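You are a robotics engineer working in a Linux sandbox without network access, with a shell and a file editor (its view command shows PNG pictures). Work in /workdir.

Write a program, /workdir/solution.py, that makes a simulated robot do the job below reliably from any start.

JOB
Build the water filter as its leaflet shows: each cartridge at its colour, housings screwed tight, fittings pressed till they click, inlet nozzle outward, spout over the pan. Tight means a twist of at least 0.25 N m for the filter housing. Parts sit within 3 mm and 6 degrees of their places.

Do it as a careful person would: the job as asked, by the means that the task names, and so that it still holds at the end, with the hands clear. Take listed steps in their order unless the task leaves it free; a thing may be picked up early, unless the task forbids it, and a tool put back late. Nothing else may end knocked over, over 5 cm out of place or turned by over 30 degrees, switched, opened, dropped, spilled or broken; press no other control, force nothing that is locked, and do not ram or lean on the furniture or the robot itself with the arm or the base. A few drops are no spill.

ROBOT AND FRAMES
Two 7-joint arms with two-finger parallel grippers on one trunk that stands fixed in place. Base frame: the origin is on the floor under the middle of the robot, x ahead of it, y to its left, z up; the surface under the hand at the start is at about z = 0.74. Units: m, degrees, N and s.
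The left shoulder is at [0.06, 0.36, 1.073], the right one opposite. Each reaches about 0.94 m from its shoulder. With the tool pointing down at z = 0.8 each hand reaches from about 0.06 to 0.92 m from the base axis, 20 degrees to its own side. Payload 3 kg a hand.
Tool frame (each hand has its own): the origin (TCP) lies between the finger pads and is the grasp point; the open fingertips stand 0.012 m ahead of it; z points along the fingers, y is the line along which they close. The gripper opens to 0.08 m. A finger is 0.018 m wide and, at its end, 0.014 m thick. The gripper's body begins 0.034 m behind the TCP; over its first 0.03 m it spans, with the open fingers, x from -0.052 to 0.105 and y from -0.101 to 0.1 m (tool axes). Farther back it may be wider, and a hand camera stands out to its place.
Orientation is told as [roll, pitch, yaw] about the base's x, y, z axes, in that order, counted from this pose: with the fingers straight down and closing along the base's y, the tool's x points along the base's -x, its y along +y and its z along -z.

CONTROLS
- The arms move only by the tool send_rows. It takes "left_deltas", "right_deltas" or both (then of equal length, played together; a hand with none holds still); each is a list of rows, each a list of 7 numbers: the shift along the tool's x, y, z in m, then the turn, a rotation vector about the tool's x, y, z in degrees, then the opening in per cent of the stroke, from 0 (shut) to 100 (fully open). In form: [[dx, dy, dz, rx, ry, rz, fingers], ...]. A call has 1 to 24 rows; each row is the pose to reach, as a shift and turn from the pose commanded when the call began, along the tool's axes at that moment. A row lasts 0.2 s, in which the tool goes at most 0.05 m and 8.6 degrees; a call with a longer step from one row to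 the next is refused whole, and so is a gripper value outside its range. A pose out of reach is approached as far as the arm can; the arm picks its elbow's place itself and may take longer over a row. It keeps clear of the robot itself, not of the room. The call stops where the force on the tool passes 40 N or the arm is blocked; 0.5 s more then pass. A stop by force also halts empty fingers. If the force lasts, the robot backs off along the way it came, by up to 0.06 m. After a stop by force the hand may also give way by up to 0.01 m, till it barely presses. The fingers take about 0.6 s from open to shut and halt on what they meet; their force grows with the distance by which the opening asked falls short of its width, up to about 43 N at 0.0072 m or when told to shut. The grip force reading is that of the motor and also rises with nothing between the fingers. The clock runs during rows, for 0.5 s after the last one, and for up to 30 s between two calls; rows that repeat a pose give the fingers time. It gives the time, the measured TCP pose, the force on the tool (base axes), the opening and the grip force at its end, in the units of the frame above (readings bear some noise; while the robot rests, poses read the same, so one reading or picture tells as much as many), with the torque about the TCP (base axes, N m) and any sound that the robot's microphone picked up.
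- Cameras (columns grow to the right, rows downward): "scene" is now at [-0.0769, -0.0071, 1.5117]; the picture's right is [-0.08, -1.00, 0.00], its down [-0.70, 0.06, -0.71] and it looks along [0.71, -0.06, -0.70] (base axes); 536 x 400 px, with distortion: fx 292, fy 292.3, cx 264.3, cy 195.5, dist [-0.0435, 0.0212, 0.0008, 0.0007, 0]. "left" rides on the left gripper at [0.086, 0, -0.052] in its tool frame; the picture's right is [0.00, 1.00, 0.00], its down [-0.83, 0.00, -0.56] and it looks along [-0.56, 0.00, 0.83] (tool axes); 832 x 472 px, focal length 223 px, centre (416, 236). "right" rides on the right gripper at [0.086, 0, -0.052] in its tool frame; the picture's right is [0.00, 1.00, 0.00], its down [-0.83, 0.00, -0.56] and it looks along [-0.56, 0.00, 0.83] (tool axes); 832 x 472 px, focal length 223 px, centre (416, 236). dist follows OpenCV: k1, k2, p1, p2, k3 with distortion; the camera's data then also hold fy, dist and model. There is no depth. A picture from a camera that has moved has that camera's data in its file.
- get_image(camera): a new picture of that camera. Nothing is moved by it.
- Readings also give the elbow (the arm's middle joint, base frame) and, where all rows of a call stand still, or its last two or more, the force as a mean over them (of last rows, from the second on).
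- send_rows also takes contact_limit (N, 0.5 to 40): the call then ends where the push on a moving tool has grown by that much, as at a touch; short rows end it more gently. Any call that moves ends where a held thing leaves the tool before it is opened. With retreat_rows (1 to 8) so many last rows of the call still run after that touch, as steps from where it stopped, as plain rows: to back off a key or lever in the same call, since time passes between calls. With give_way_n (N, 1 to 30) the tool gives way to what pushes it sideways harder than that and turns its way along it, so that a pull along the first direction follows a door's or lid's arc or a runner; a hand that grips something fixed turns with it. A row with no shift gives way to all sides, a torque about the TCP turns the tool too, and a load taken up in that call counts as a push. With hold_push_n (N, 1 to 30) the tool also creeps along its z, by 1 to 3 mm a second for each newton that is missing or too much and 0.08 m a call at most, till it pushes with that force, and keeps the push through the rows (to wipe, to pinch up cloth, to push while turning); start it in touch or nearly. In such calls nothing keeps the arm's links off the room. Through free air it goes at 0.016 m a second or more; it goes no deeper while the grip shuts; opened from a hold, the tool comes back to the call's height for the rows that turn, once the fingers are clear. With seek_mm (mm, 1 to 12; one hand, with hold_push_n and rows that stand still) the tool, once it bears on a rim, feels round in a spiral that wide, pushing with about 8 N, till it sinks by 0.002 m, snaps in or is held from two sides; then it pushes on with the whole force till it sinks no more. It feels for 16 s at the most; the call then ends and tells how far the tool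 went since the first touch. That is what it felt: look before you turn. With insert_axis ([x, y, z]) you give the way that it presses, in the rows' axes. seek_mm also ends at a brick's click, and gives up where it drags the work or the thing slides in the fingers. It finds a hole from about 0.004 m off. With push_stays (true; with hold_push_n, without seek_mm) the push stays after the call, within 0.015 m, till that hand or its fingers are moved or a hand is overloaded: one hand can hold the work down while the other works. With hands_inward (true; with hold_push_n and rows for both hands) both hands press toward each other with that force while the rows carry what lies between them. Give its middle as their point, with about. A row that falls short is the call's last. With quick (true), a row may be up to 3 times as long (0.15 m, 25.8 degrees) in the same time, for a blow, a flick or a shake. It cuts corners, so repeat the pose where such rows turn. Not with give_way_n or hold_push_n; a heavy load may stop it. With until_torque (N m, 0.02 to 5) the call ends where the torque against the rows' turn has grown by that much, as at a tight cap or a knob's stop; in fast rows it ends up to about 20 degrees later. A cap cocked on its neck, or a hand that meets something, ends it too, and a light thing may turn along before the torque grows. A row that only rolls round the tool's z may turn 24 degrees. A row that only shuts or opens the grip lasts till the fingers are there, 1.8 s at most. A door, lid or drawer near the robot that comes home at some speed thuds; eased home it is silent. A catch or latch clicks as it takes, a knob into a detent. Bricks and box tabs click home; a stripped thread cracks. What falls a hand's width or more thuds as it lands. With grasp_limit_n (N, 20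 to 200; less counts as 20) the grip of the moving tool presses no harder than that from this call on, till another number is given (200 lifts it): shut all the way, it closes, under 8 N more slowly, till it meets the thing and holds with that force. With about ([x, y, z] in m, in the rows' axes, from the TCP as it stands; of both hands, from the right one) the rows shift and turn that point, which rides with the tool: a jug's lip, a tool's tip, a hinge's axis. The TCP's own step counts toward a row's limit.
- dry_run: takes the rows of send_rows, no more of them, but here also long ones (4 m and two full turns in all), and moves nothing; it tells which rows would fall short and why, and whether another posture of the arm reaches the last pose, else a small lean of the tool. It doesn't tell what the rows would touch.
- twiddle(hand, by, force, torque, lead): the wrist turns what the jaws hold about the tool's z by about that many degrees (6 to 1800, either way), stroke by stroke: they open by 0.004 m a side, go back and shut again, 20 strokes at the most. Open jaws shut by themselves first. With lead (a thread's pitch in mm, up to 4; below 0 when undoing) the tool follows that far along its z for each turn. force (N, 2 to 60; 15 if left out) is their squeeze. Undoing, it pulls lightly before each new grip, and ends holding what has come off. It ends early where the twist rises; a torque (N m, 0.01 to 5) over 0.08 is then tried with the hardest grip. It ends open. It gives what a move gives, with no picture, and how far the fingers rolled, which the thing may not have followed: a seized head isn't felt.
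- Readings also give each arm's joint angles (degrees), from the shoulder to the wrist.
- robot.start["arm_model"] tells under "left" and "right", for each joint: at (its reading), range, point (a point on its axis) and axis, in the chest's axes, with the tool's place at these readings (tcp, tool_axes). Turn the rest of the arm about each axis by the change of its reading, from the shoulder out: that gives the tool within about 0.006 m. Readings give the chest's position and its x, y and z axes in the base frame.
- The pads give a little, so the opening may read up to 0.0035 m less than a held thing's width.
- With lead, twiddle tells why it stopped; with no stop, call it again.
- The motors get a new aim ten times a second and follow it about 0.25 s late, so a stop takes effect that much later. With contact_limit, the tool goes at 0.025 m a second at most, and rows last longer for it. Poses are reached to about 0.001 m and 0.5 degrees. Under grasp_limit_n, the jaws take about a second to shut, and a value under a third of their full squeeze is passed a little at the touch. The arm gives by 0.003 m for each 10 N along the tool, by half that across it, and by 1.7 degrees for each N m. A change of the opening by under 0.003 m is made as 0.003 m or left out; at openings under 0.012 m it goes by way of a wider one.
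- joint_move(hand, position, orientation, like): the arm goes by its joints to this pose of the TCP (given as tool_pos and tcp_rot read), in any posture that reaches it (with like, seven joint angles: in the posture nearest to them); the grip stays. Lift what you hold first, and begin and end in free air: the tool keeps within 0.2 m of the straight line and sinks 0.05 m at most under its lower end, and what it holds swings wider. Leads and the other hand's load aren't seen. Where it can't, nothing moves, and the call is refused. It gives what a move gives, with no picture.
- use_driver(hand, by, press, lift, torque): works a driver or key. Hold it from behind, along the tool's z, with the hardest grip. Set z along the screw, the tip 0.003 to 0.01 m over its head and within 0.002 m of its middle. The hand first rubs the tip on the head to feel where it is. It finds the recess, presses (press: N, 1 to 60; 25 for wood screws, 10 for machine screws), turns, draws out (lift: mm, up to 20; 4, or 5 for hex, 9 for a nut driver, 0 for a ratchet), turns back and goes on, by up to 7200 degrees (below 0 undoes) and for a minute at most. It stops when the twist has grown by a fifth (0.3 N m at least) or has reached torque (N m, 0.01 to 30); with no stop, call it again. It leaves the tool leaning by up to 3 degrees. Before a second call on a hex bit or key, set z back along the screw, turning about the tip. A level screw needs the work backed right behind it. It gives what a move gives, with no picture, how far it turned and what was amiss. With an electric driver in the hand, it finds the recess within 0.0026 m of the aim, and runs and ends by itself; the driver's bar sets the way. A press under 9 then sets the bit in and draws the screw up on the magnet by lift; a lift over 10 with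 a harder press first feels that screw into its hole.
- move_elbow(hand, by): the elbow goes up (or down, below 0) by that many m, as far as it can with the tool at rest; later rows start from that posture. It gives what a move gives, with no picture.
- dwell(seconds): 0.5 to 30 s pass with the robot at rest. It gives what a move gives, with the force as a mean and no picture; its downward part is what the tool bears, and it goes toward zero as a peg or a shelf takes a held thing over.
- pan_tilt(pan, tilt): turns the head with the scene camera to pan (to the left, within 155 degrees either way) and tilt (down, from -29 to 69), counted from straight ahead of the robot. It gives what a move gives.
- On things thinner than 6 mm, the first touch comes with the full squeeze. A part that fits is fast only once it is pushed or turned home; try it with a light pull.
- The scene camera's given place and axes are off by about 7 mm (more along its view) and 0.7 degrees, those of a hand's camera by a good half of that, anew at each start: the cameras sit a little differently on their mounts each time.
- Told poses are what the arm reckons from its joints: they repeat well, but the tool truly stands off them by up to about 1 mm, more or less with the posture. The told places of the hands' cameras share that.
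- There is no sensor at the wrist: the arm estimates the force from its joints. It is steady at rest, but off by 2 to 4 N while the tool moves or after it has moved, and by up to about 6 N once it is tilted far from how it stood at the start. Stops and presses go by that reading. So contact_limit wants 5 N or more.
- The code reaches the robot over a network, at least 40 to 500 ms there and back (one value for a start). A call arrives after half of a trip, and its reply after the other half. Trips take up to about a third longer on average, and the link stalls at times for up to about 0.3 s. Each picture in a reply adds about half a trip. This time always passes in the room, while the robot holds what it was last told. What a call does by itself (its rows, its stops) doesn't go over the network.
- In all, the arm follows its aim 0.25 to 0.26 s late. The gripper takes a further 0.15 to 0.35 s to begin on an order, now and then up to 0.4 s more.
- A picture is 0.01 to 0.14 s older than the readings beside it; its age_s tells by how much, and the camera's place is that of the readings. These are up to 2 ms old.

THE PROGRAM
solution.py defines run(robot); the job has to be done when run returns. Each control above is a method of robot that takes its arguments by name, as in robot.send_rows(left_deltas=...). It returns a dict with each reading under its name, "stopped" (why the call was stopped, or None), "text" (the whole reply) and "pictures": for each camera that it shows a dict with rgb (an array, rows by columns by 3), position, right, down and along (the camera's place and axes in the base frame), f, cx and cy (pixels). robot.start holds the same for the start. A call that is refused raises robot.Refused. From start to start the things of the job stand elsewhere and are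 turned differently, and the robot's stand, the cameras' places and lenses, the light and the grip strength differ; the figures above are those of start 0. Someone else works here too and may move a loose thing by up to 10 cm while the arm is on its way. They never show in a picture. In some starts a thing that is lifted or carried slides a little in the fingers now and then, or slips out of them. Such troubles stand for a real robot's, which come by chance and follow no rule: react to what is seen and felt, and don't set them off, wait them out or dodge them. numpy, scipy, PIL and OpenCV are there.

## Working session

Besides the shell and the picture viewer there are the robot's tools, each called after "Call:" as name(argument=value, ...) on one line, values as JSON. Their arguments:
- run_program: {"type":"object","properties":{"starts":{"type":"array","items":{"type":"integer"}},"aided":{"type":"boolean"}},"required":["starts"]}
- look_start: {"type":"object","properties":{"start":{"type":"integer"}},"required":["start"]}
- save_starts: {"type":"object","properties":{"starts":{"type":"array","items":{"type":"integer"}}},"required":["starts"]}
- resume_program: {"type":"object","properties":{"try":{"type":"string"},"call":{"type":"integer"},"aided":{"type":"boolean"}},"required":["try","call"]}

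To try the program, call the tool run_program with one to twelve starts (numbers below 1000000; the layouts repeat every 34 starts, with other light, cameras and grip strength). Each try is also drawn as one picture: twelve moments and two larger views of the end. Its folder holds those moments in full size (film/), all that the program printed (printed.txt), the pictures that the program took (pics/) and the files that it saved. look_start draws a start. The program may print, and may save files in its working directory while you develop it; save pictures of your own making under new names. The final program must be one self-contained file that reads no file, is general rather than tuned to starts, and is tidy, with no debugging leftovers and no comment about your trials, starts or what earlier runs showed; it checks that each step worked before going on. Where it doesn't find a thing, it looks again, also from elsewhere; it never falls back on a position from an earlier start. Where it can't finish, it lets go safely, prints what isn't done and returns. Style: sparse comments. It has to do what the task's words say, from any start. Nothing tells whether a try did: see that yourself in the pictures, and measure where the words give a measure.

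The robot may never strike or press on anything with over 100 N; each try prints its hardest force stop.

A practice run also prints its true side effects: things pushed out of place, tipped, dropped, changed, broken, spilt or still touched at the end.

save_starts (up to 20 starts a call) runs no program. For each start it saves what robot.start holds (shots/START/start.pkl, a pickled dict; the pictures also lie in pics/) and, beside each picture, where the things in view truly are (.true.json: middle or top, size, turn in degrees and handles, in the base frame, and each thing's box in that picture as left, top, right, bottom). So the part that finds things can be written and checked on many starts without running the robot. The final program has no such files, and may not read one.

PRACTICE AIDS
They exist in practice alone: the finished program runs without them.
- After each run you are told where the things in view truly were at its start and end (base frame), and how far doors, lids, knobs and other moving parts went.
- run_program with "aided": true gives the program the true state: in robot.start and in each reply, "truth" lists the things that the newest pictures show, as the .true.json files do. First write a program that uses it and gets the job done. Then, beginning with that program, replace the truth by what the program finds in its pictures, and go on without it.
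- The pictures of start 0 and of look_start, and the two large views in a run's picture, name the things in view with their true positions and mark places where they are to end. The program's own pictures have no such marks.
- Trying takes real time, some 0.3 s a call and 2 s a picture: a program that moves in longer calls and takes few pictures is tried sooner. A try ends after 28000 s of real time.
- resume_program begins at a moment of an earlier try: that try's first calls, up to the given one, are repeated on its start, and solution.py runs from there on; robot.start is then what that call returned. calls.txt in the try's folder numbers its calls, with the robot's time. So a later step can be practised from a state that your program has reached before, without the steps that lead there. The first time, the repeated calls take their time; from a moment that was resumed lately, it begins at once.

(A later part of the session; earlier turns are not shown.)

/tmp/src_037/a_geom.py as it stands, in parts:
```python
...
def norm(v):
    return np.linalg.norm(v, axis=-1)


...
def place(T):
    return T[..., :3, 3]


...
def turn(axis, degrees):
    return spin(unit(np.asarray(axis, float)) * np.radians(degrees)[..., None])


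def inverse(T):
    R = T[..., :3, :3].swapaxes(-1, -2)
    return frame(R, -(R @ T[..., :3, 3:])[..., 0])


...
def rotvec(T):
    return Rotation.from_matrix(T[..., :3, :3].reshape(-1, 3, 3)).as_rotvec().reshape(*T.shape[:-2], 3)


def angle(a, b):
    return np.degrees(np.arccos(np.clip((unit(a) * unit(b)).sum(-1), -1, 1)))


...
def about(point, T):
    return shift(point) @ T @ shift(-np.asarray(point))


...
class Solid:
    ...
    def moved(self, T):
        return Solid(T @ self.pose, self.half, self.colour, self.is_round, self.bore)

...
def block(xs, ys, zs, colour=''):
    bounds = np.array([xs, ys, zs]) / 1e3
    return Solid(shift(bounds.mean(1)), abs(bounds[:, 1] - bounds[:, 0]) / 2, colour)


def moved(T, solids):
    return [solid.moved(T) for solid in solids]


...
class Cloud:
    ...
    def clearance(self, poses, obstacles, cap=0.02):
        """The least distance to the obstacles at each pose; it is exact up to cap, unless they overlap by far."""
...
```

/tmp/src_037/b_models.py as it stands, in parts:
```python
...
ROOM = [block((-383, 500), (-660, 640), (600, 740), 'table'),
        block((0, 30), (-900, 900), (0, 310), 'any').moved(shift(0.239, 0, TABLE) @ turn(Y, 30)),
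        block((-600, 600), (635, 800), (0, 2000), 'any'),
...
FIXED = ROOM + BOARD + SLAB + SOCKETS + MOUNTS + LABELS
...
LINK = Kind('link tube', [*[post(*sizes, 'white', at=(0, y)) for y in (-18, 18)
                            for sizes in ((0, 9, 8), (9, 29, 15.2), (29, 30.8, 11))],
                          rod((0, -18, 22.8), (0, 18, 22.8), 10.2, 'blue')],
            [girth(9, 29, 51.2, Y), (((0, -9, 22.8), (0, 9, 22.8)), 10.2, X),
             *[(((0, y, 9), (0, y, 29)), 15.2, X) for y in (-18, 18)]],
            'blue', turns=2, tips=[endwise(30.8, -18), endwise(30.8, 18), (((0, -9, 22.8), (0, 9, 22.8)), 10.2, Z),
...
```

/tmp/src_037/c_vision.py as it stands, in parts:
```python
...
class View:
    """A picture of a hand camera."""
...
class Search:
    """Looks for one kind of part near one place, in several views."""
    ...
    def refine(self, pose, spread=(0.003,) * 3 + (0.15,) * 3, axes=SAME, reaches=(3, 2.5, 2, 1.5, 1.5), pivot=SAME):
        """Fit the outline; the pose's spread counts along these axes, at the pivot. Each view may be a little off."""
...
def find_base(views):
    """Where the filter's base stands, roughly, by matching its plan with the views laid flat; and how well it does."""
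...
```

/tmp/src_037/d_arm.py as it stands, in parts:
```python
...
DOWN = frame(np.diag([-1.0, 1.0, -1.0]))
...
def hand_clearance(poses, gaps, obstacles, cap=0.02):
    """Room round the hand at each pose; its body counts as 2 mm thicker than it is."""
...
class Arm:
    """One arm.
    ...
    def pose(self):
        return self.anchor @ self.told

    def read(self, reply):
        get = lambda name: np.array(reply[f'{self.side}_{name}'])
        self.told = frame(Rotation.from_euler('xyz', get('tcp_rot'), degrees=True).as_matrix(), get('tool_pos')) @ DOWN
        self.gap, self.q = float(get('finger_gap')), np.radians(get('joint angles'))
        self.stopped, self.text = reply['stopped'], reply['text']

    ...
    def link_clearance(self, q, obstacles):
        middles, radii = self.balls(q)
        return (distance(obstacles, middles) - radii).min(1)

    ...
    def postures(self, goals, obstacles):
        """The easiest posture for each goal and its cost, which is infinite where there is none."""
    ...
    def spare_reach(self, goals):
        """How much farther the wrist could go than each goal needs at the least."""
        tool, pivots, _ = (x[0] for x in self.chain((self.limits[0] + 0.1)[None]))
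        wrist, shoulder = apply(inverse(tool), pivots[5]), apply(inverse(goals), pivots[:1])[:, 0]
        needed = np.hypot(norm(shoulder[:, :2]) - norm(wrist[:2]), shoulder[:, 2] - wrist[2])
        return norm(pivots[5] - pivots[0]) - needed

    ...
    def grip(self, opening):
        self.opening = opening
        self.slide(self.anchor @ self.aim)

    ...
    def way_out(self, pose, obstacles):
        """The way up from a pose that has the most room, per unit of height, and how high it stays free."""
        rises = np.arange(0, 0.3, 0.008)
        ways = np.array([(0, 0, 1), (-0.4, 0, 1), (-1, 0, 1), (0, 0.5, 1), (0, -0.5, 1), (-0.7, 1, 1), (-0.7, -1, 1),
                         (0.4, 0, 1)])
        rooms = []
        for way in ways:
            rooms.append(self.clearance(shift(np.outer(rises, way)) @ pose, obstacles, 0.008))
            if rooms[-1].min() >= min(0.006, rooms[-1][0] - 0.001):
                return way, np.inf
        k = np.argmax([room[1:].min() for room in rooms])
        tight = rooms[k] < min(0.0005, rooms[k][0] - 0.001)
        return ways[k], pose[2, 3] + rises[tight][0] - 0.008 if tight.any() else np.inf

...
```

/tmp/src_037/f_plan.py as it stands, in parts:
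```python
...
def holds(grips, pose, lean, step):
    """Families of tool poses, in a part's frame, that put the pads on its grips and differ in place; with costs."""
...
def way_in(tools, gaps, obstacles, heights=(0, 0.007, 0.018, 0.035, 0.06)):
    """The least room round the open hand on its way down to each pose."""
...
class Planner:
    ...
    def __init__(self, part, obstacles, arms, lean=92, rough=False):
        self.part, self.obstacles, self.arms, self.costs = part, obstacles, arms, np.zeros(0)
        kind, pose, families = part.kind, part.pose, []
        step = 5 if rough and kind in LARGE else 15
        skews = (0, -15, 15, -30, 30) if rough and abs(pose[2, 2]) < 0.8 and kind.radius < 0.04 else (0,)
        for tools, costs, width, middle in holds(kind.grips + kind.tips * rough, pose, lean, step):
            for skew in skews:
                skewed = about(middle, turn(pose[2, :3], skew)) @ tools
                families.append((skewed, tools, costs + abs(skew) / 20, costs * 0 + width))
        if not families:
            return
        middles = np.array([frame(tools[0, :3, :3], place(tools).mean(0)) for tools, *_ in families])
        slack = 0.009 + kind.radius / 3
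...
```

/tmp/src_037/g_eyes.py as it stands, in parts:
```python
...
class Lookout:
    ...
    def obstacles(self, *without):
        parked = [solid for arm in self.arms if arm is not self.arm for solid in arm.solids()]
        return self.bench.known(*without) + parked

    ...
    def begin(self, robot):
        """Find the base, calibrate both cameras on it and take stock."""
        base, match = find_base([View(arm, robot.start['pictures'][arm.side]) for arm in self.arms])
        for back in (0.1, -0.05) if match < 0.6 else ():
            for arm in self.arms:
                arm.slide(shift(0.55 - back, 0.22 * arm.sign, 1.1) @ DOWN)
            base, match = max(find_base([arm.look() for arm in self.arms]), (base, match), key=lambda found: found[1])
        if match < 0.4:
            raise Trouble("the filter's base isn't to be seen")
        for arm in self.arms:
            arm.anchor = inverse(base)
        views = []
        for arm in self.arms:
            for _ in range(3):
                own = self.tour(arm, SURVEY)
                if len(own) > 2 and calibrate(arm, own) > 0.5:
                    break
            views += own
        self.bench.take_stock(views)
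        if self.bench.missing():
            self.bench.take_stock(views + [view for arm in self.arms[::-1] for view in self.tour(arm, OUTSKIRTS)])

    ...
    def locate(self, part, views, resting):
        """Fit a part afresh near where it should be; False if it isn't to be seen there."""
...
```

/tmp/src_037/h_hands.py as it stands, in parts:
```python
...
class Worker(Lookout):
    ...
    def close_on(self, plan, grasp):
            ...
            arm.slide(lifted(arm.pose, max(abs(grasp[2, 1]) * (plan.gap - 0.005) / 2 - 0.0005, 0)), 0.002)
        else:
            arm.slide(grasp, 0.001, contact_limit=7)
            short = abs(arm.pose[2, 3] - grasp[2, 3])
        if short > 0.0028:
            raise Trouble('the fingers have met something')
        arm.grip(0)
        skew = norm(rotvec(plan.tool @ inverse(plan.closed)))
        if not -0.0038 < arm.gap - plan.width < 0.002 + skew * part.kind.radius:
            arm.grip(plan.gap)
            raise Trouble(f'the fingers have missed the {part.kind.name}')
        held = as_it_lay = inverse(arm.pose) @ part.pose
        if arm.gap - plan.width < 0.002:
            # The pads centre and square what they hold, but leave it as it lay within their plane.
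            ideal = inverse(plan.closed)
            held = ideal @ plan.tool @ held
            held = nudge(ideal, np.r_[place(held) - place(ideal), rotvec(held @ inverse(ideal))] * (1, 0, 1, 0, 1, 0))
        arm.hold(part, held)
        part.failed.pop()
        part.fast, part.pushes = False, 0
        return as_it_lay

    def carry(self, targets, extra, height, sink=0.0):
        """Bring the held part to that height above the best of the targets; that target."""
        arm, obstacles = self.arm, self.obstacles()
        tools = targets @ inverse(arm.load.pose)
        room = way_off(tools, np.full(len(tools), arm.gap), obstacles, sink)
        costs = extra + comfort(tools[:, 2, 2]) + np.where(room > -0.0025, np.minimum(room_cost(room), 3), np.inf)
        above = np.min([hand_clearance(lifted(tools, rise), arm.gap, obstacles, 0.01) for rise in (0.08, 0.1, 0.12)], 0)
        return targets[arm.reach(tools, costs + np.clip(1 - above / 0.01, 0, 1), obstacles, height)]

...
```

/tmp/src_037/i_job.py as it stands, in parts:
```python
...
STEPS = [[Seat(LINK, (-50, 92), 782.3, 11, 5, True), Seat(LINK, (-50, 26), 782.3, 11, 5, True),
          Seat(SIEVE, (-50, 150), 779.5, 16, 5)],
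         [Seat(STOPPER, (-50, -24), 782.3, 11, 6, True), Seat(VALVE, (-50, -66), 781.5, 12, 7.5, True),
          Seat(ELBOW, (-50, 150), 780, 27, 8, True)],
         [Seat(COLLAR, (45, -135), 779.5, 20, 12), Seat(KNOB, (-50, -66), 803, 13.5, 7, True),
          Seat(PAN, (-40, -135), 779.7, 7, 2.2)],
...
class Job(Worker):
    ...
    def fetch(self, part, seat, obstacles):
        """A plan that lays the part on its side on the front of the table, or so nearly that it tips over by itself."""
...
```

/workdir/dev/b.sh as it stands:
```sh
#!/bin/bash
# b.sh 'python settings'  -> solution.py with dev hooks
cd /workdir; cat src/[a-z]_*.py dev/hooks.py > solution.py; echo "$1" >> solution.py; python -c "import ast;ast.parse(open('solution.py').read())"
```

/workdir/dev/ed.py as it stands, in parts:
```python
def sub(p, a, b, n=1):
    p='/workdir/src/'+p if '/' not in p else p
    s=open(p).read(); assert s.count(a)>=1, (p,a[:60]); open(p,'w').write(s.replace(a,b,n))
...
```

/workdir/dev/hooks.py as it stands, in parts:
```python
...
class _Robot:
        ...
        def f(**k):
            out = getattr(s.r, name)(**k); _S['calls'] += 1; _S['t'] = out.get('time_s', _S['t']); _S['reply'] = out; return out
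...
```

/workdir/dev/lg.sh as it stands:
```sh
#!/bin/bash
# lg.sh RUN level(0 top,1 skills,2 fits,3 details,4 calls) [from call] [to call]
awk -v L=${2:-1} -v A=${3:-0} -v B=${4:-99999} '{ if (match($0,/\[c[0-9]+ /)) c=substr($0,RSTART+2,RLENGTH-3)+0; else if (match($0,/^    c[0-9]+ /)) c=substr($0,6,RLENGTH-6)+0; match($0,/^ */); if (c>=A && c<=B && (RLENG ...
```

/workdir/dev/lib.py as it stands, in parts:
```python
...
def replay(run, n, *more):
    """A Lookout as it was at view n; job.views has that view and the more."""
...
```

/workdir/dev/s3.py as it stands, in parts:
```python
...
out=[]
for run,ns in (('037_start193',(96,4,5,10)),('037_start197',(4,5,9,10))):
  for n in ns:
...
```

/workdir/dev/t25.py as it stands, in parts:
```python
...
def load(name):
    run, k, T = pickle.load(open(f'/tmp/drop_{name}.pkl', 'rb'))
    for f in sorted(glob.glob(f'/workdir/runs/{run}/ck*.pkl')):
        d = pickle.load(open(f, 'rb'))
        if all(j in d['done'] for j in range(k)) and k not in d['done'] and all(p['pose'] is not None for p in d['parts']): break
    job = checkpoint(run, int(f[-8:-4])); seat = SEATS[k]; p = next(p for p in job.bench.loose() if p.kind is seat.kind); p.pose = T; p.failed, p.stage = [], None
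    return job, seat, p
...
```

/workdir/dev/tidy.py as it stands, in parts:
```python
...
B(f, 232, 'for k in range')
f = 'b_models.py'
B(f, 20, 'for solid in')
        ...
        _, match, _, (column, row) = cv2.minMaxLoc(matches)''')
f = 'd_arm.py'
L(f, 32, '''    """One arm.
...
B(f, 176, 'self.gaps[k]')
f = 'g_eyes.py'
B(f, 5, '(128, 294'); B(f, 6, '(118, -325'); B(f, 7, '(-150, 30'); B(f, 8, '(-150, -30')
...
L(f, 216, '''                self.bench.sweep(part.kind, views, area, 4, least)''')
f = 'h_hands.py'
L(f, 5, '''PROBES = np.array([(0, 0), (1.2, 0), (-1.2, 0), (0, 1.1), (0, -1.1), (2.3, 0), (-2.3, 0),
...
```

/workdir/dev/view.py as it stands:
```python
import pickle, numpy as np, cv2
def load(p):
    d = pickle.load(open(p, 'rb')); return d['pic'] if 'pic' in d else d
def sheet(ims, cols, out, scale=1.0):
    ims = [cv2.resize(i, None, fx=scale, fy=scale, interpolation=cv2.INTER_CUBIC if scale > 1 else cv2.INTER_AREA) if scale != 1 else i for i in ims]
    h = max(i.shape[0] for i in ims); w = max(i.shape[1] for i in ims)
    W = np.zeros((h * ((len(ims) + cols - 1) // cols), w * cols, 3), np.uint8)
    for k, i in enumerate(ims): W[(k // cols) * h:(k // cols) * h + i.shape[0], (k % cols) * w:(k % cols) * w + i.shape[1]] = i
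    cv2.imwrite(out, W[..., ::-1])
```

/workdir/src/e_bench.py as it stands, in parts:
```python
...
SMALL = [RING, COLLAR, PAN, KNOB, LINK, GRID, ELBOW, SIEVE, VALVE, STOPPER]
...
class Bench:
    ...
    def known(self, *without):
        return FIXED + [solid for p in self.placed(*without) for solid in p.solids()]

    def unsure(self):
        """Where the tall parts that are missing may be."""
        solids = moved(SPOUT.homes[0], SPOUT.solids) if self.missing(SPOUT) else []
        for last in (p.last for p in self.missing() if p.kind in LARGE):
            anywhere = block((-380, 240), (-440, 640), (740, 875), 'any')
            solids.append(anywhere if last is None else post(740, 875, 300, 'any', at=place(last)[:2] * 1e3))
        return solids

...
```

View /workdir/dev/o.png

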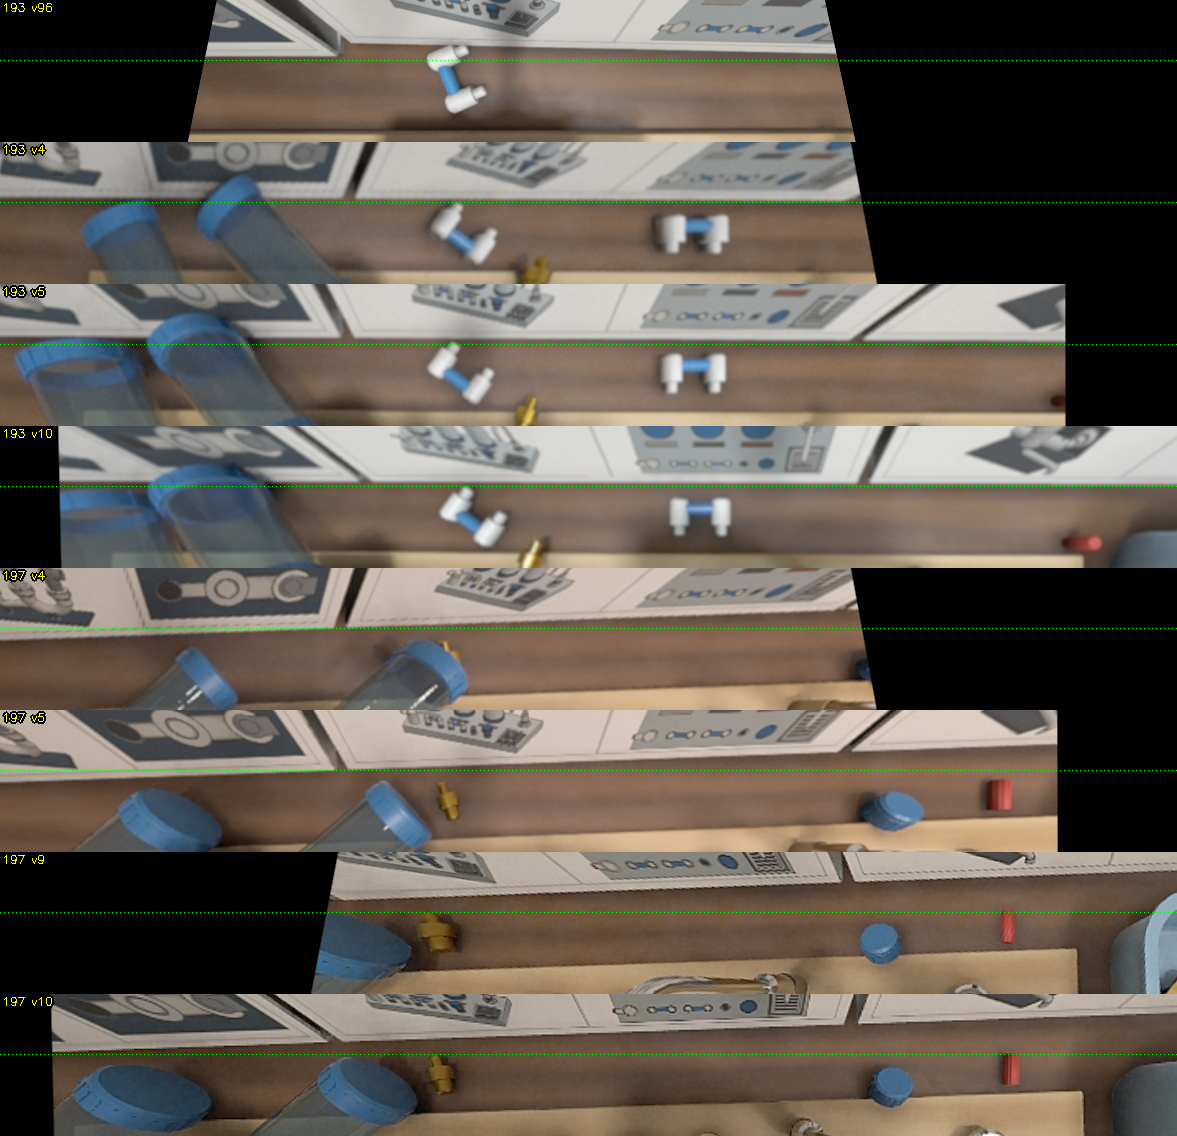

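```bash
cd /workdir && dev/py - <<'EOF'
from ed import sub
sub('b_models.py', "block((0, 30), (-900, 900), (0, 310), 'any')", "block((0, 30), (-900, 900), (14, 310), 'any')")
sub('h_hands.py', """        if not -0.0038 < arm.gap - plan.width < 0.002 + skew * part.kind.radius:
            arm.grip(plan.gap)
""", """        as_planned = -0.0038 < arm.gap - plan.width < 0.002 + skew * part.kind.radius
        # A small part that has turned between the closing fingers can still be fetched.
        caught = plan.stage == 'fetch' and part.kind in SMALL and 0.006 < arm.gap < plan.width
        if not as_planned and not (caught and self.pads_are_free(part)):
            arm.grip(plan.gap)
""")
sub('h_hands.py', "        if arm.gap - plan.width < 0.002:\n", "        if as_planned and arm.gap - plan.width < 0.002:\n")
sub('h_hands.py', "    def carry(self", '''    def pads_are_free(self, part):
        """Whether nothing known but this part can be what the fingers have shut on."""
        return hand_clearance(self.arm.pose[None], self.arm.gap - 0.005, self.obstacles(part))[0] > -0.0015

    def carry(self''')
sub('g_eyes.py', "        for back in (0.1, -0.05) if match < 0.6 else ():\n", """        aside = any(abs(arm.told[1, 3]) > 0.45 or arm.told[0, 3] < 0.38 for arm in self.arms)
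        for back in (0.1, -0.05) if match < 0.6 or aside else ():
""")
sub('d_arm.py', "            if rooms[-1].min() >= min(0.006, rooms[-1][0] - 0.001):\n", "            if rooms[-1].min() >= min(0.006, rooms[-1][0] - 0.001) and rooms[-1][-1] > 0.005:\n")
EOF
sed -n 50,80p dev/lib.py; cat > dev/s4.py <<'EOF'
from lib import *
for ns in ((64,65,66,67),(94,95,96,97),(150,151,152,153),(158,159,160,161)):
    job=replay('037_start193',*ns)
    part=[p for p in job.bench.parts if p.kind is LINK and p.pose[0,3]>0.2][0]; part.trust=0
    s=Search(LINK,job.views,job.bench.known(part),place(part.pose),0.02)
    ok=job.locate(part,job.views,True); f=s.refine(part.pose)
    t=time.time(); pl=job.fetch(part,STEPS[0][1],job.bench.known(part))
    print(ns,ok,place(part.pose)*1e3,angle(part.pose[:3,2],Z),f.edges,pl and (round(pl.cost,1),pl.arm.side,pl.width,place(pl.tool)*1e3,angle((part.pose@pl.tool)[:3,2],-Z)),time.time()-t)
EOF
dev/py dev/s4.py
```

```text
        uv = np.round(v.project(outline_px(v, solids, T, step))).astype(int); uv = uv[((uv >= 0) & (uv < v.size)).all(1)]; im[uv[:, 1], uv[:, 0]] = (0, 255, 0)
    return im
def label(im, text):
    im = np.ascontiguousarray(im)
    for k, t in enumerate(text.split('\n')):
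        cv2.putText(im, t, (2, 11 + 12 * k), 0, 0.38, (0, 0, 0), 3); cv2.putText(im, t, (2, 11 + 12 * k), 0, 0.38, (255, 255, 0), 1)
    return im
def show(S,f,w,size=300):
    kind=S.kind; rel=inverse(w.pose)@f.pose
    P,n,off,st=w.edges(kind.seen,rel,1.5); m=np.minimum(2*st,1)*np.exp(-(off/0.8)**2)
    c=w.view.project(place(f.pose)[None])[0]; uv=w.view.pixels(apply(rel,P)); h=abs(uv-c).max()*1.2
    M=np.array([[size/2/h,0,size/2-c[0]*size/2/h],[0,size/2/h,size/2-c[1]*size/2/h]])
    im=cv2.warpAffine((255*(w.view.rgb/255.)**0.7).astype(np.uint8),M,(size,size),flags=cv2.INTER_CUBIC)
    for (u,v),k in zip(uv@M[:,:2].T+M[:,2],m): cv2.circle(im,(int(u),int(v)),1,(int(255*(1-k)),int(255*k),0),-1)
    return im
ims=[]
KINDS={k.name:k for k in LARGE+SMALL}
def loadv(f):
    d=pickle.load(open(f,'rb')); a=FakeArm('x'); a.anchor,a.mount,a.balance,a.told,a.gap=d['anchor'],d['mount'],d['balance'],d['tool'],d['gap']
    L=d['lens']; v=View(a,dict(rgb=d['rgb'],f=L[0,0],cx=L[0,2]+0.5,cy=L[1,2]+0.5)); v.parts=[(KINDS[n],(a.anchor@a.told@T if h else T)) for n,T,h in d['parts'] if T is not None]; v.name=os.path.basename(f)[:-4]; return v
def crop(v,c,half=0.04,size=400,lines=False):
    im=draw(v,[s for k,T in v.parts for s in moved(T,k.solids) if norm(place(T)-c)<half*1.5]+SOCKETS if lines else ROOM[3:],SAME,half,size,centre=c); return label((255*(im/255.)**0.8).astype(np.uint8),v.name)
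def RUN(r): return glob.glob(f'/workdir/runs/{r}')[0] if '_' in r else None
class RArm(FakeArm):
    load = None
    pose = property(lambda s: s.anchor @ s.told)
    def look(s): return s.view
def replay(run, n, *more):
    """A Lookout as it was at view n; job.views has that view and the more."""
    job = Job.__new__(Job); job.bench = Bench(); job.views = []
    for k in (n, *more)[::-1]:Traceback (most recent call last):
  File "/workdir/dev/s4.py", line 7, in <module>
    t=time.time(); pl=job.fetch(part,STEPS[0][1],job.bench.known(part))
                      ~~~~~~~~~^^^^^^^^^^^^^^^^^^^^^^^^^^^^^^^^^^^^^^^^
  File "/workdir/src/i_job.py", line 111, in fetch
    plan = Planner(part, obstacles, self.arms, 55).best(*goals)
           ~~~~~~~^^^^^^^^^^^^^^^^^^^^^^^^^^^^^^^^
  File "/workdir/src/f_plan.py", line 131, in __init__
    spare = np.max([arm.spare_reach(pose @ tools) for arm in arms], 0)
                    ^^^^^^^^^^^^^^^
AttributeError: 'RArm' object has no attribute 'spare_reach'
```

```bash
cd /workdir && sed -n 80,100p dev/lib.py; cat >> dev/lib.py <<'EOF'
def real_arms(job, run):
    ck = pickle.load(open(sorted(glob.glob(f'/workdir/runs/{run}/ck*.pkl'))[0], 'rb')); arms = []
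    for s in ck['arms']:
        a = Arm.__new__(Arm); vars(a).update(s); a.load = None; arms.append(a)
    job.arms = arms
EOF
sed -i "s/^    t=time.time(); pl/    real_arms(job,'037_start193'); t=time.time(); pl/" dev/s4.py; dev/py dev/s4.py
```

```text
    for k in (n, *more)[::-1]:
        d = pickle.load(open(f'/workdir/runs/{run}/v{k:03d}.pkl', 'rb')); a = RArm(d['side'])
        a.anchor, a.mount, a.balance, a.told, a.gap = d['anchor'], d['mount'], d['balance'], d['tool'], d['gap']
        L = d['lens']; a.view = View(a, dict(rgb=cv2.imdecode(d['png'], 1), f=L[0, 0], cx=L[0, 2] + 0.5, cy=L[1, 2] + 0.5)); a.view.n = k; job.views.insert(0, a.view)
    for p, (_, T, h) in zip(job.bench.parts, d['parts']):
        p.pose, p.held = T, h
        if h: a.load = p
    job.arm, job.arms = a, [a]
    return job
def bright(im, g=0.75): return (255 * (im / 255.) ** g).astype(np.uint8)
def part_of(job, name, near=None):
    ps = [p for p in job.bench.parts if name in p.kind.name and p.pose is not None]
    return min(ps, key=lambda p: norm(place(job.where(p)) - np.array(near) / 1e3)) if near is not None else ps[0]
def checkpoint(run, call):
    """The Job as it was at a checkpoint (no robot)."""
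    d = pickle.load(open(f'/workdir/runs/{run}/ck{call:04d}.pkl', 'rb'))
    class R: start = d['start']
    job = Job(R); parts = job.bench.parts; seats = [s for step in STEPS for s in step]
    for a, s in zip(job.arms, d['arms']): vars(a).update({'datum': s['anchor'], **s})
    for p, s in zip(parts, d['parts']): vars(p).update(s, studied=[])
    job.arm = job.arms[d['arm']]
(64, 65, 66, 67) True [224.846 107.835 748.268] 89.89848590410544 0.5999709322011185 None 0.6130473613739014
(94, 95, 96, 97) True [224.976 107.831 748.399] 89.42348020517905 0.5888556837851469 None 0.5971505641937256
(150, 151, 152, 153) True [226.082 103.09  748.259] 89.79127641975968 0.6353276661166766 None 0.44361257553100586
(158, 159, 160, 161) True [226.071 103.073 748.177] 89.71485983638092 0.6717302814347301 None 0.4471549987792969
```

```bash
cd /workdir && cat > dev/s5.py <<'EOF'
from lib import *
job=replay('037_start193',94,95,96,97)
part=[p for p in job.bench.parts if p.kind is LINK and p.pose[0,3]>0.2][0]; part.trust=0
job.locate(part,job.views,True); real_arms(job,'037_start193')
kind,pose=LINK,part.pose; print(pose)
for name,obstacles in (('all',job.bench.known(part)),('fixed',FIXED),('noleaf',FIXED[:1]+FIXED[2:])):
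  for tools,costs,width,middle in holds(kind.grips+kind.tips,pose,60,15):
    for skew in (0,-15,15,-30,30):
        T=about(middle,turn(pose[2,:3],skew))@tools
        spare=np.max([a.spare_reach(pose@T) for a in job.arms],0)>0.0005
        if not spare.any(): continue
        h=hand_clearance(pose@T,np.full(len(T),width+0.005),obstacles,0.001)>0.0003
        s=hand_clearance(tools,np.full(len(T),width+0.0005),kind.solids,0.001)>-0.0003
        k=spare&h&s
        if not k.any(): continue
        w=way_in(pose@T[k],np.full(k.sum(),width+0.01),obstacles+moved(pose,kind.solids))>0.0003
        c=min(a.postures(pose@T[k][:5],obstacles)[1].min() for a in job.arms)
        print(name,width,middle*1e3,skew,round(angle((pose@T[0])[:3,2],-Z)),(spare&h).sum(),k.sum(),w.sum(),round(c,1))
EOF
dev/py dev/s5.py | head -70
```

```text
[[-0.007 -0.92  -0.392  0.225]
 [ 0.012 -0.392  0.92   0.108]
 [-1.     0.001  0.014  0.748]
 [ 0.     0.     0.     1.   ]]
all 0.0308 [ 0. 18. -0.] -30 37 2 2 2 inf
fixed 0.0308 [ 0. 18. -0.] -30 37 2 2 2 1.7
noleaf 0.0512 [0.  0.  3.6] 30 44 1 1 1 3.1
noleaf 0.0308 [ 0. 18. -0.] -30 37 2 2 2 1.7
```

```bash
cd /workdir && dev/py - <<'EOF'
from ed import sub
sub('f_plan.py', "skews = (0, -15, 15, -30, 30) if", "skews = range(-45, 46, 15) if")
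EOF
dev/py dev/s4.py; ls runs/037_start193/ck* | tr '\n' ' ' | sed 's/runs.037_start193.//g'; dev/b.sh 'RESUME="/workdir/runs/037_start193/ck0305.pkl"; STOP=2; TROUBLES=6'
```

```text
(64, 65, 66, 67) True [224.846 107.835 748.268] 89.89848590410544 0.5999709322011185 (np.float64(9.0), 'left', np.float64(0.0308), array([-9.995, 19.872,  1.88 ]), np.float64(37.58993874945574)) 1.7220511436462402
(94, 95, 96, 97) True [224.966 107.821 748.365] 89.215135597114 0.587862054970827 (np.float64(8.8), 'left', np.float64(0.0308), array([-9.975, 19.966,  1.891]), np.float64(37.401962947659726)) 1.5159404277801514
(150, 151, 152, 153) True [226.066 103.085 748.288] 89.68431053232081 0.6324646561374917 (np.float64(10.6), 'left', np.float64(0.0308), array([-9.98 , 21.769,  3.741]), np.float64(37.47689384325273)) 1.3843703269958496
(158, 159, 160, 161) True [226.076 103.08  748.167] 89.71416676653763 0.6697615918307952 (np.float64(10.7), 'left', np.float64(0.0308), array([-9.981, 21.764,  3.742]), np.float64(37.496850491210836)) 1.216418743133545
```

Call:
resume_program(try="037_start193", call=305)

```text
start 193: the program ran to its end; ended at 721 s after 99 calls; force stops 0; side effects: none; picture: runs/039_start193/film.png
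truly, at the start (base frame, m): sealing ring middle [0.633, 0.285, 0.76], turned -90.0 degrees; sediment cartridge middle [0.762, 0.248, 0.796], turned 163.0 degrees; sealing ring middle [0.633, 0.195, 0.76], turned -90.0 degrees; carbon cartridge middle [0.753, 0.188, 0.796], turned -65.0 degrees; sealing ring middle [0.728, -0.42, 0.76], turned -90.0 degrees; mineral cartridge middle [0.7, 0.299, 0.796], turned 151.0 degrees; inlet sieve middle [0.869, -0.467, 0.753], turned 41.0 degrees; drip pan middle [0.586, -0.298, 0.758], turned 95.0 degrees; drip grid middle [0.583, -0.437, 0.757], turned 146.0 degrees; spout collar middle [0.813, -0.385, 0.762], turned -90.0 degrees; filter housing middle [0.841, 0.306, 0.775], turned 0.0 degrees; filter housing middle [0.867, 0.213, 0.774], turned -27.0 degrees; filter housing middle [0.815, 0.134, 0.809], turned -90.0 degrees; link tube middle [0.89, -0.145, 0.747], turned 91.0 degrees; link tube middle [0.891, 0.049, 0.747], turned -126.0 degrees; inlet elbow middle [0.728, -0.296, 0.769], turned -90.0 degrees
truly, at the end (base frame, m): sealing ring middle [0.633, 0.285, 0.76], turned -90.0 degrees; sediment cartridge middle [0.762, 0.248, 0.796], turned 163.0 degrees; sealing ring middle [0.633, 0.195, 0.76], turned -90.0 degrees; carbon cartridge middle [0.753, 0.188, 0.796], turned -65.0 degrees; sealing ring middle [0.728, -0.42, 0.76], turned -90.0 degrees; mineral cartridge middle [0.7, 0.299, 0.796], turned 151.0 degrees; drip pan middle [0.586, -0.298, 0.758], turned 95.0 degrees; drip grid middle [0.583, -0.437, 0.757], turned 146.0 degrees; spout collar middle [0.813, -0.385, 0.762], turned -90.0 degrees; filter housing middle [0.841, 0.306, 0.775], turned 0.0 degrees; filter housing middle [0.519, 0.429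, 0.768], turned 73.0 degrees; filter housing middle [0.519, 0.246, 0.8], turned -92.0 degrees; link tube middle [0.628, 0.037, 0.798], turned 90.0 degrees; link tube middle [0.628, -0.029, 0.798], turned 90.0 degrees; inlet elbow middle [0.728, -0.296, 0.769], turned -90.0 degrees; tap valve middle [0.516, -0.055, 0.749], turned -69.0 degrees
cut short
```

```bash
cd /workdir && W=170 dev/lg.sh 039_start193 2 | grep -v 'register\|audit\|RECOVER' | head -40; W=130 dev/lg.sh 039_start193 4 312 340 | grep '^    c' | head -30
```

```text
MISSING [] [c305 t0 r141 u1]
== link tube (-50.0 26.0 797.7) [c305 t0 r141 u1]
  plan direct link tube (211.7 104.6 747.6) tilt 90  none 0.1s
  plan stand link tube (211.7 104.6 747.6) tilt 90  none 0.1s
  plan fetch link tube (211.7 104.6 747.6) tilt 90  9.5 l w51+16 lean 30 1.4s
 TAKE fetch link tube 17.5 l w51+16 lean 30 tcp (-8.0 7.0 15.7) [c305 t0 r143 u2]
  LOCATE v[52, 53] link tube (211.7 104.6 747.6) -> (211.9 103.9 747.6) tilt 90 turn 0.0 q 0.81 e 0.71 f 0.95 s 2.6 lead 1.00
  INHAND v54 (10.8 2.0 15.9) d [0. 0. 0.] r [0. 0. 0.] #0 q 0.00 e 0.19 f -0.46 s 1.2 lead 1.00
 TROUBLE the link tube isn't to be seen in the fingers
 SET_DOWN  [c323 t586.4 r154 u4]
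  carried to (-160.0 120.0 747.9) tilt 90 lean 30 [c327 t595.1 r159 u4]
  LOCATE v[55, 56] link tube (-160.1 120.0 747.6) -> (-154.6 131.3 747.6) tilt 90 turn 27.6 q 0.78 e 0.68 f 0.90 s 3.1 lead 1.00
== link tube (-50.0 26.0 797.7) [c337 t613.1 r166 u6]
  plan direct link tube (-154.6 131.3 747.6) tilt 90  none 1.2s
  plan stand link tube (-154.6 131.3 747.6) tilt 90  4.4 r w51+16 lean 23 1.7s
 TAKE stand link tube 8.4 r w51+16 lean 23 tcp (-8.0 0.0 9.6) [c337 t613.1 r169 u8]
  LOCATE v[57, 58] link tube (-154.6 131.3 747.6) -> (-152.7 130.7 747.6) tilt 90 turn 0.3 q 0.69 e 0.59 f 0.92 s 2.2 lead 1.00
  INHAND v59 (-5.7 0.0 11.9) d [-0.8  0.2 -1.7] r [-0.1  0.  -0.1] #1 q 0.68 e 0.58 f 0.44 s 0.8 lead 1.00
 SET_DOWN  [c356 t642.0 r181 u10]
  carried to (-40.0 -135.0 795.7) tilt 0 lean 68 [c360 t650.7 r186 u11]
  LOCATE v[60, 61] link tube (-40.0 -134.7 795.3) -> (-39.7 -134.9 795.4) tilt 0 turn 0.2 q 0.76 e 0.66 f 0.70 s 1.7 lead 1.00
== link tube (-50.0 26.0 797.7) [c371 t667.6 r194 u12]
  plan direct link tube (-39.7 -134.9 795.4) tilt 0  0.5 r w10+16 lean 0 2.3s
 TAKE direct link tube 0.5 r w10+16 lean 0 tcp (0.0 0.0 9.4) [c371 t667.6 r196 u14]
  LOCATE v[62, 63] link tube (-39.7 -134.9 795.4) -> (-40.8 -133.9 795.4) tilt 0 turn 0.0 q 0.73 e 0.63 f 0.78 s 1.5 lead 0.95
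  INHAND v64 (-0.1 0.0 9.9) d [-0.1  0.1 -0.7] r [-0.   0.1  0.1] #0 q 0.75 e 0.65 f 0.79 s 0.7 lead 1.00
 INSERT link tube [c391 t698.0 r208 u16]
  carried to (-50.0 26.0 797.7) tilt 0 lean 0 [c394 t703.3 r211 u16]
  INHAND v65 (-0.2 0.1 9.2) d [ 0.2 -0.  -0.1] r [ 0.   0.1 -0. ] #0 q 0.77 e 0.67 f 0.76 s 0.7 lead 1.00
== link tube (-50.0 26.0 797.7) [c403 t719.9 r221 u17]
DONE link tube off [0. 0. 0.] turn 0.0 [c403 t719.9 r221 u17]
== inlet sieve (-50.0 150.0 792.5) [c403 t719.9 r221 u17]
CUT SHORT
END [c404 t721.4 r222 u17]
    c312 572.5 l send_  p=(175.0 110.8 790.9) F=[-0.0, 1.0, -1.0] gap=67.3 
    c313 573.8 l dwell  p=(175.1 110.8 790.4) F=[0.0, 1.0, -0.0] gap=67.3 
    c315 576.3 l send_  p=(175.0 109.8 790.6) F=[-0.0, 2.0, -0.0] gap=67.3 
    c316 577.2 l send_  p=(183.7 109.1 776.3) F=[0.0, 0.0, 0.0] gap=67.3 
    c317 579.2 l send_ {'contact_limit': 9} p=(193.0 107.4 759.0) F=[-1.0, 1.0, 0.0] gap=67.3 
    c318 580.7 l send_ {'contact_limit': 7} p=(194.9 107.4 755.9) F=[-1.0, 1.0, 0.0] gap=67.3 
    c319 582.4 l send_  p=(194.9 107.8 756.0) F=[-0.0, 1.0, 0.0] gap=23.4 
    c320 584.1 l send_ {'contact_limit': 10} p=(195.0 107.6 764.2) F=[-0.0, 1.0, -2.0] gap=23.4 
    c321 585.3 l send_  p=(194.7 107.7 796.3) F=[0.0, 1.0, -0.0] gap=23.4 
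    c322 586.4 l dwell  p=(194.7 107.6 796.3) F=[-0.0, 1.0, -0.0] gap=23.4 
    c324 589.4 l send_  p=(194.9 108.0 860.0) F=[0.0, 1.0, -1.0] gap=23.4 
    c325 591.4 l joint  p=(38.3 81.6 862.6) F=[0.0, 2.0, -0.0] gap=23.4 dq=0 
    c326 593.4 l joint  p=(-176.4 115.3 859.9) F=[1.0, 1.0, -0.0] gap=23.4 dq=0 
    c327 595.1 l send_  p=(-177.0 114.6 767.5) F=[1.0, 2.0, 1.0] gap=23.4 
    c328 599.8 l send_ {'contact_limit': 5} p=(-176.8 114.8 756.0) F=[1.0, 1.0, 2.0] gap=23.4 ! ['stopped in row 20 (left hand): t
    c329 601.4 l send_  p=(-176.8 114.8 756.0) F=[1.0, 0.0, 1.0] gap=27.4 
    c330 603.5 l send_ {'contact_limit': 9} p=(-185.3 110.9 772.1) F=[2.0, 1.0, -1.0] gap=27.4 
    c331 604.6 l send_  p=(-197.9 106.1 794.6) F=[1.0, 1.0, -1.0] gap=27.4 
    c332 605.8 l dwell  p=(-197.6 106.1 794.6) F=[1.0, 1.0, -1.0] gap=27.4 
    c334 608.7 l joint  p=(-264.9 145.2 774.2) F=[-1.0, -0.0, -0.0] gap=27.4 dq=2 
    c335 609.8 l dwell  p=(-265.2 144.2 774.1) F=[-1.0, -0.0, 0.0] gap=27.4 
    c337 613.1 l send_  p=(-265.0 144.2 930.1) F=[-0.0, -0.0, -1.0] gap=27.4 
    c338 617.8 l joint  p=(-270.3 305.8 1065.8) F=[0.0, -1.0, 0.0] gap=27.4 dq=1 
    c339 619.7 l joint  p=(-378.4 414.5 1150.4) F=[-0.0, -1.0, -1.0] gap=27.4 dq=0 
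    c340 621.0 r send_  p=(-377.6 -305.2 1151.8) F=[0.0, -1.0, 1.0] gap=66.6 
```

Call:
save_starts(starts=[1000,1001,1002,1003,1004,1005,1006,1007,1008,1009,1010,1011,1012,1013,1014,1015,1016,1017,1018,1019])

```text
shots/1000: start.pkl, pics/000_scene.true.json, pics/000_right.true.json, pics/000_left.true.json
shots/1001: start.pkl, pics/000_scene.true.json, pics/000_right.true.json, pics/000_left.true.json
shots/1002: start.pkl, pics/000_scene.true.json, pics/000_right.true.json, pics/000_left.true.json
shots/1003: start.pkl, pics/000_scene.true.json, pics/000_right.true.json, pics/000_left.true.json
shots/1004: start.pkl, pics/000_scene.true.json, pics/000_right.true.json, pics/000_left.true.json
shots/1005: start.pkl, pics/000_scene.true.json, pics/000_right.true.json, pics/000_left.true.json
shots/1006: start.pkl, pics/000_scene.true.json, pics/000_right.true.json, pics/000_left.true.json
shots/1007: start.pkl, pics/000_scene.true.json, pics/000_right.true.json, pics/000_left.true.json
shots/1008: start.pkl, pics/000_scene.true.json, pics/000_right.true.json, pics/000_left.true.json
shots/1009: start.pkl, pics/000_scene.true.json, pics/000_right.true.json, pics/000_left.true.json
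shots/1010: start.pkl, pics/000_scene.true.json, pics/000_right.true.json, pics/000_left.true.json
shots/1011: start.pkl, pics/000_scene.true.json, pics/000_right.true.json, pics/000_left.true.json
shots/1012: start.pkl, pics/000_scene.true.json, pics/000_right.true.json, pics/000_left.true.json
shots/1013: start.pkl, pics/000_scene.true.json, pics/000_right.true.json, pics/000_left.true.json
shots/1014: start.pkl, pics/000_scene.true.json, pics/000_right.true.json, pics/000_left.true.json
shots/1015: start.pkl, pics/000_scene.true.json, pics/000_right.true.json, pics/000_left.true.json
shots/1016: start.pkl, pics/000_scene.true.json, pics/000_right.true.json, pics/000_left.true.json
shots/1017: start.pkl, pics/000_scene.true.json, pics/000_right.true.json, pics/000_left.true.json
shots/1018: start.pkl, pics/000_scene.true.json, pics/000_right.true.json, pics/000_left.true.json
shots/1019: start.pkl, pics/000_scene.true.json, pics/000_right.true.json, pics/000_left.true.json
```

Call:
save_starts(starts=[1020,1021,1022,1023,1024,1025,1026,1027,1028,1029,1030,1031,1032,1033,1034,1035,1036,1037,1038,1039])

```text
shots/1020: start.pkl, pics/000_scene.true.json, pics/000_right.true.json, pics/000_left.true.json
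shots/1021: start.pkl, pics/000_scene.true.json, pics/000_right.true.json, pics/000_left.true.json
shots/1022: start.pkl, pics/000_scene.true.json, pics/000_right.true.json, pics/000_left.true.json
shots/1023: start.pkl, pics/000_scene.true.json, pics/000_right.true.json, pics/000_left.true.json
shots/1024: start.pkl, pics/000_scene.true.json, pics/000_right.true.json, pics/000_left.true.json
shots/1025: start.pkl, pics/000_scene.true.json, pics/000_right.true.json, pics/000_left.true.json
shots/1026: start.pkl, pics/000_scene.true.json, pics/000_right.true.json, pics/000_left.true.json
shots/1027: start.pkl, pics/000_scene.true.json, pics/000_right.true.json, pics/000_left.true.json
shots/1028: start.pkl, pics/000_scene.true.json, pics/000_right.true.json, pics/000_left.true.json
shots/1029: start.pkl, pics/000_scene.true.json, pics/000_right.true.json, pics/000_left.true.json
shots/1030: start.pkl, pics/000_scene.true.json, pics/000_right.true.json, pics/000_left.true.json
shots/1031: start.pkl, pics/000_scene.true.json, pics/000_right.true.json, pics/000_left.true.json
shots/1032: start.pkl, pics/000_scene.true.json, pics/000_right.true.json, pics/000_left.true.json
shots/1033: start.pkl, pics/000_scene.true.json, pics/000_right.true.json, pics/000_left.true.json
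shots/1034: start.pkl, pics/000_scene.true.json, pics/000_right.true.json, pics/000_left.true.json
shots/1035: start.pkl, pics/000_scene.true.json, pics/000_right.true.json, pics/000_left.true.json
shots/1036: start.pkl, pics/000_scene.true.json, pics/000_right.true.json, pics/000_left.true.json
shots/1037: start.pkl, pics/000_scene.true.json, pics/000_right.true.json, pics/000_left.true.json
shots/1038: start.pkl, pics/000_scene.true.json, pics/000_right.true.json, pics/000_left.true.json
shots/1039: start.pkl, pics/000_scene.true.json, pics/000_right.true.json, pics/000_left.true.json
```

Call:
save_starts(starts=[1040,1041,1042,1043,1044,1045,1046,1047,1048,1049,1050,1051,1052,1053,1054,1055,1056,1057,1058,1059])

```text
shots/1040: start.pkl, pics/000_scene.true.json, pics/000_right.true.json, pics/000_left.true.json
shots/1041: start.pkl, pics/000_scene.true.json, pics/000_right.true.json, pics/000_left.true.json
shots/1042: start.pkl, pics/000_scene.true.json, pics/000_right.true.json, pics/000_left.true.json
shots/1043: start.pkl, pics/000_scene.true.json, pics/000_right.true.json, pics/000_left.true.json
shots/1044: start.pkl, pics/000_scene.true.json, pics/000_right.true.json, pics/000_left.true.json
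shots/1045: start.pkl, pics/000_scene.true.json, pics/000_right.true.json, pics/000_left.true.json
shots/1046: start.pkl, pics/000_scene.true.json, pics/000_right.true.json, pics/000_left.true.json
shots/1047: start.pkl, pics/000_scene.true.json, pics/000_right.true.json, pics/000_left.true.json
shots/1048: start.pkl, pics/000_scene.true.json, pics/000_right.true.json, pics/000_left.true.json
shots/1049: start.pkl, pics/000_scene.true.json, pics/000_right.true.json, pics/000_left.true.json
shots/1050: start.pkl, pics/000_scene.true.json, pics/000_right.true.json, pics/000_left.true.json
shots/1051: start.pkl, pics/000_scene.true.json, pics/000_right.true.json, pics/000_left.true.json
shots/1052: start.pkl, pics/000_scene.true.json, pics/000_right.true.json, pics/000_left.true.json
shots/1053: start.pkl, pics/000_scene.true.json, pics/000_right.true.json, pics/000_left.true.json
shots/1054: start.pkl, pics/000_scene.true.json, pics/000_right.true.json, pics/000_left.true.json
shots/1055: start.pkl, pics/000_scene.true.json, pics/000_right.true.json, pics/000_left.true.json
shots/1056: start.pkl, pics/000_scene.true.json, pics/000_right.true.json, pics/000_left.true.json
shots/1057: start.pkl, pics/000_scene.true.json, pics/000_right.true.json, pics/000_left.true.json
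shots/1058: start.pkl, pics/000_scene.true.json, pics/000_right.true.json, pics/000_left.true.json
shots/1059: start.pkl, pics/000_scene.true.json, pics/000_right.true.json, pics/000_left.true.json
```

```bash
cd /workdir && cat > dev/s6.py <<'EOF'
import sys,pickle,glob,numpy as np
exec(''.join(open(f).read() for f in sorted(glob.glob('/workdir/src/[a-z]_*.py'))))
class R: pass
rows=[]
for s in sys.argv[1:]:
    r=R(); r.start=pickle.load(open(f'/workdir/shots/{s}/start.pkl','rb')); job=Job(r)
    base,m=find_base([View(a,r.start['pictures'][a.side]) for a in job.arms])
    for a in job.arms: a.anchor=inverse(base)
    row=[int(s),*(place(base)[:2]*1e3),np.degrees(rotvec(base)[2]),m*100]
    for a in job.arms:
        job.arm=a
        row+=[*(place(a.told)*1e3),np.degrees(norm(rotvec(a.told@DOWN))),a.clearance(a.pose[None],job.obstacles()+job.bench.unsure(),0.2)[0]*1e3,a.link_clearance(a.q[None],job.obstacles())[0]*1e3]
    rows.append(row)
rows=np.array(rows).round().astype(int); np.set_printoptions(linewidth=200)
print(rows.min(0)); print(rows.max(0)); print(rows[(rows[:,4]<70)|(rows[:,[9,10,15,16]].min(1)<40)|(rows[:,[5,11]].min(1)<440)])
EOF
dev/py dev/s6.py $(seq 1000 1059); dev/b.sh 'STOP=1; TROUBLES=6'
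```

```text
[1000  618 -108    0   67  272   51  998    0   39   79  406 -433  998    0  111  126]
[1059  682  146    0   87  680  583 1104    0  200  298  675  -54 1104    0  200  429]
[[1006  626  -56    0   82  407   51 1095    0  200  118  548 -433 1014    0  127  233]
 [1017  682  -60    0   67  612  105 1065    0  178  160  489 -347 1069    0  182  273]
 [1020  676 -104    0   79  542  144 1048    0  161   91  421 -313 1027    0  140  281]
 [1038  622   94    0   74  272  583 1099    0   39   99  515 -174 1093    0  200  429]
 [1039  676  -10    0   69  612  132 1066    0  179  201  451 -276  999    0  112  269]
 [1041  626  142    0   80  533  403 1038    0  151  210  406  -54 1094    0  200  293]
 [1043  676  -56    0   74  406   58 1093    0  142  115  445 -292 1002    0  115  126]
 [1051  678  -56    0   69  680  112  998    0  111  178  457 -341 1098    0  200  342]]
```

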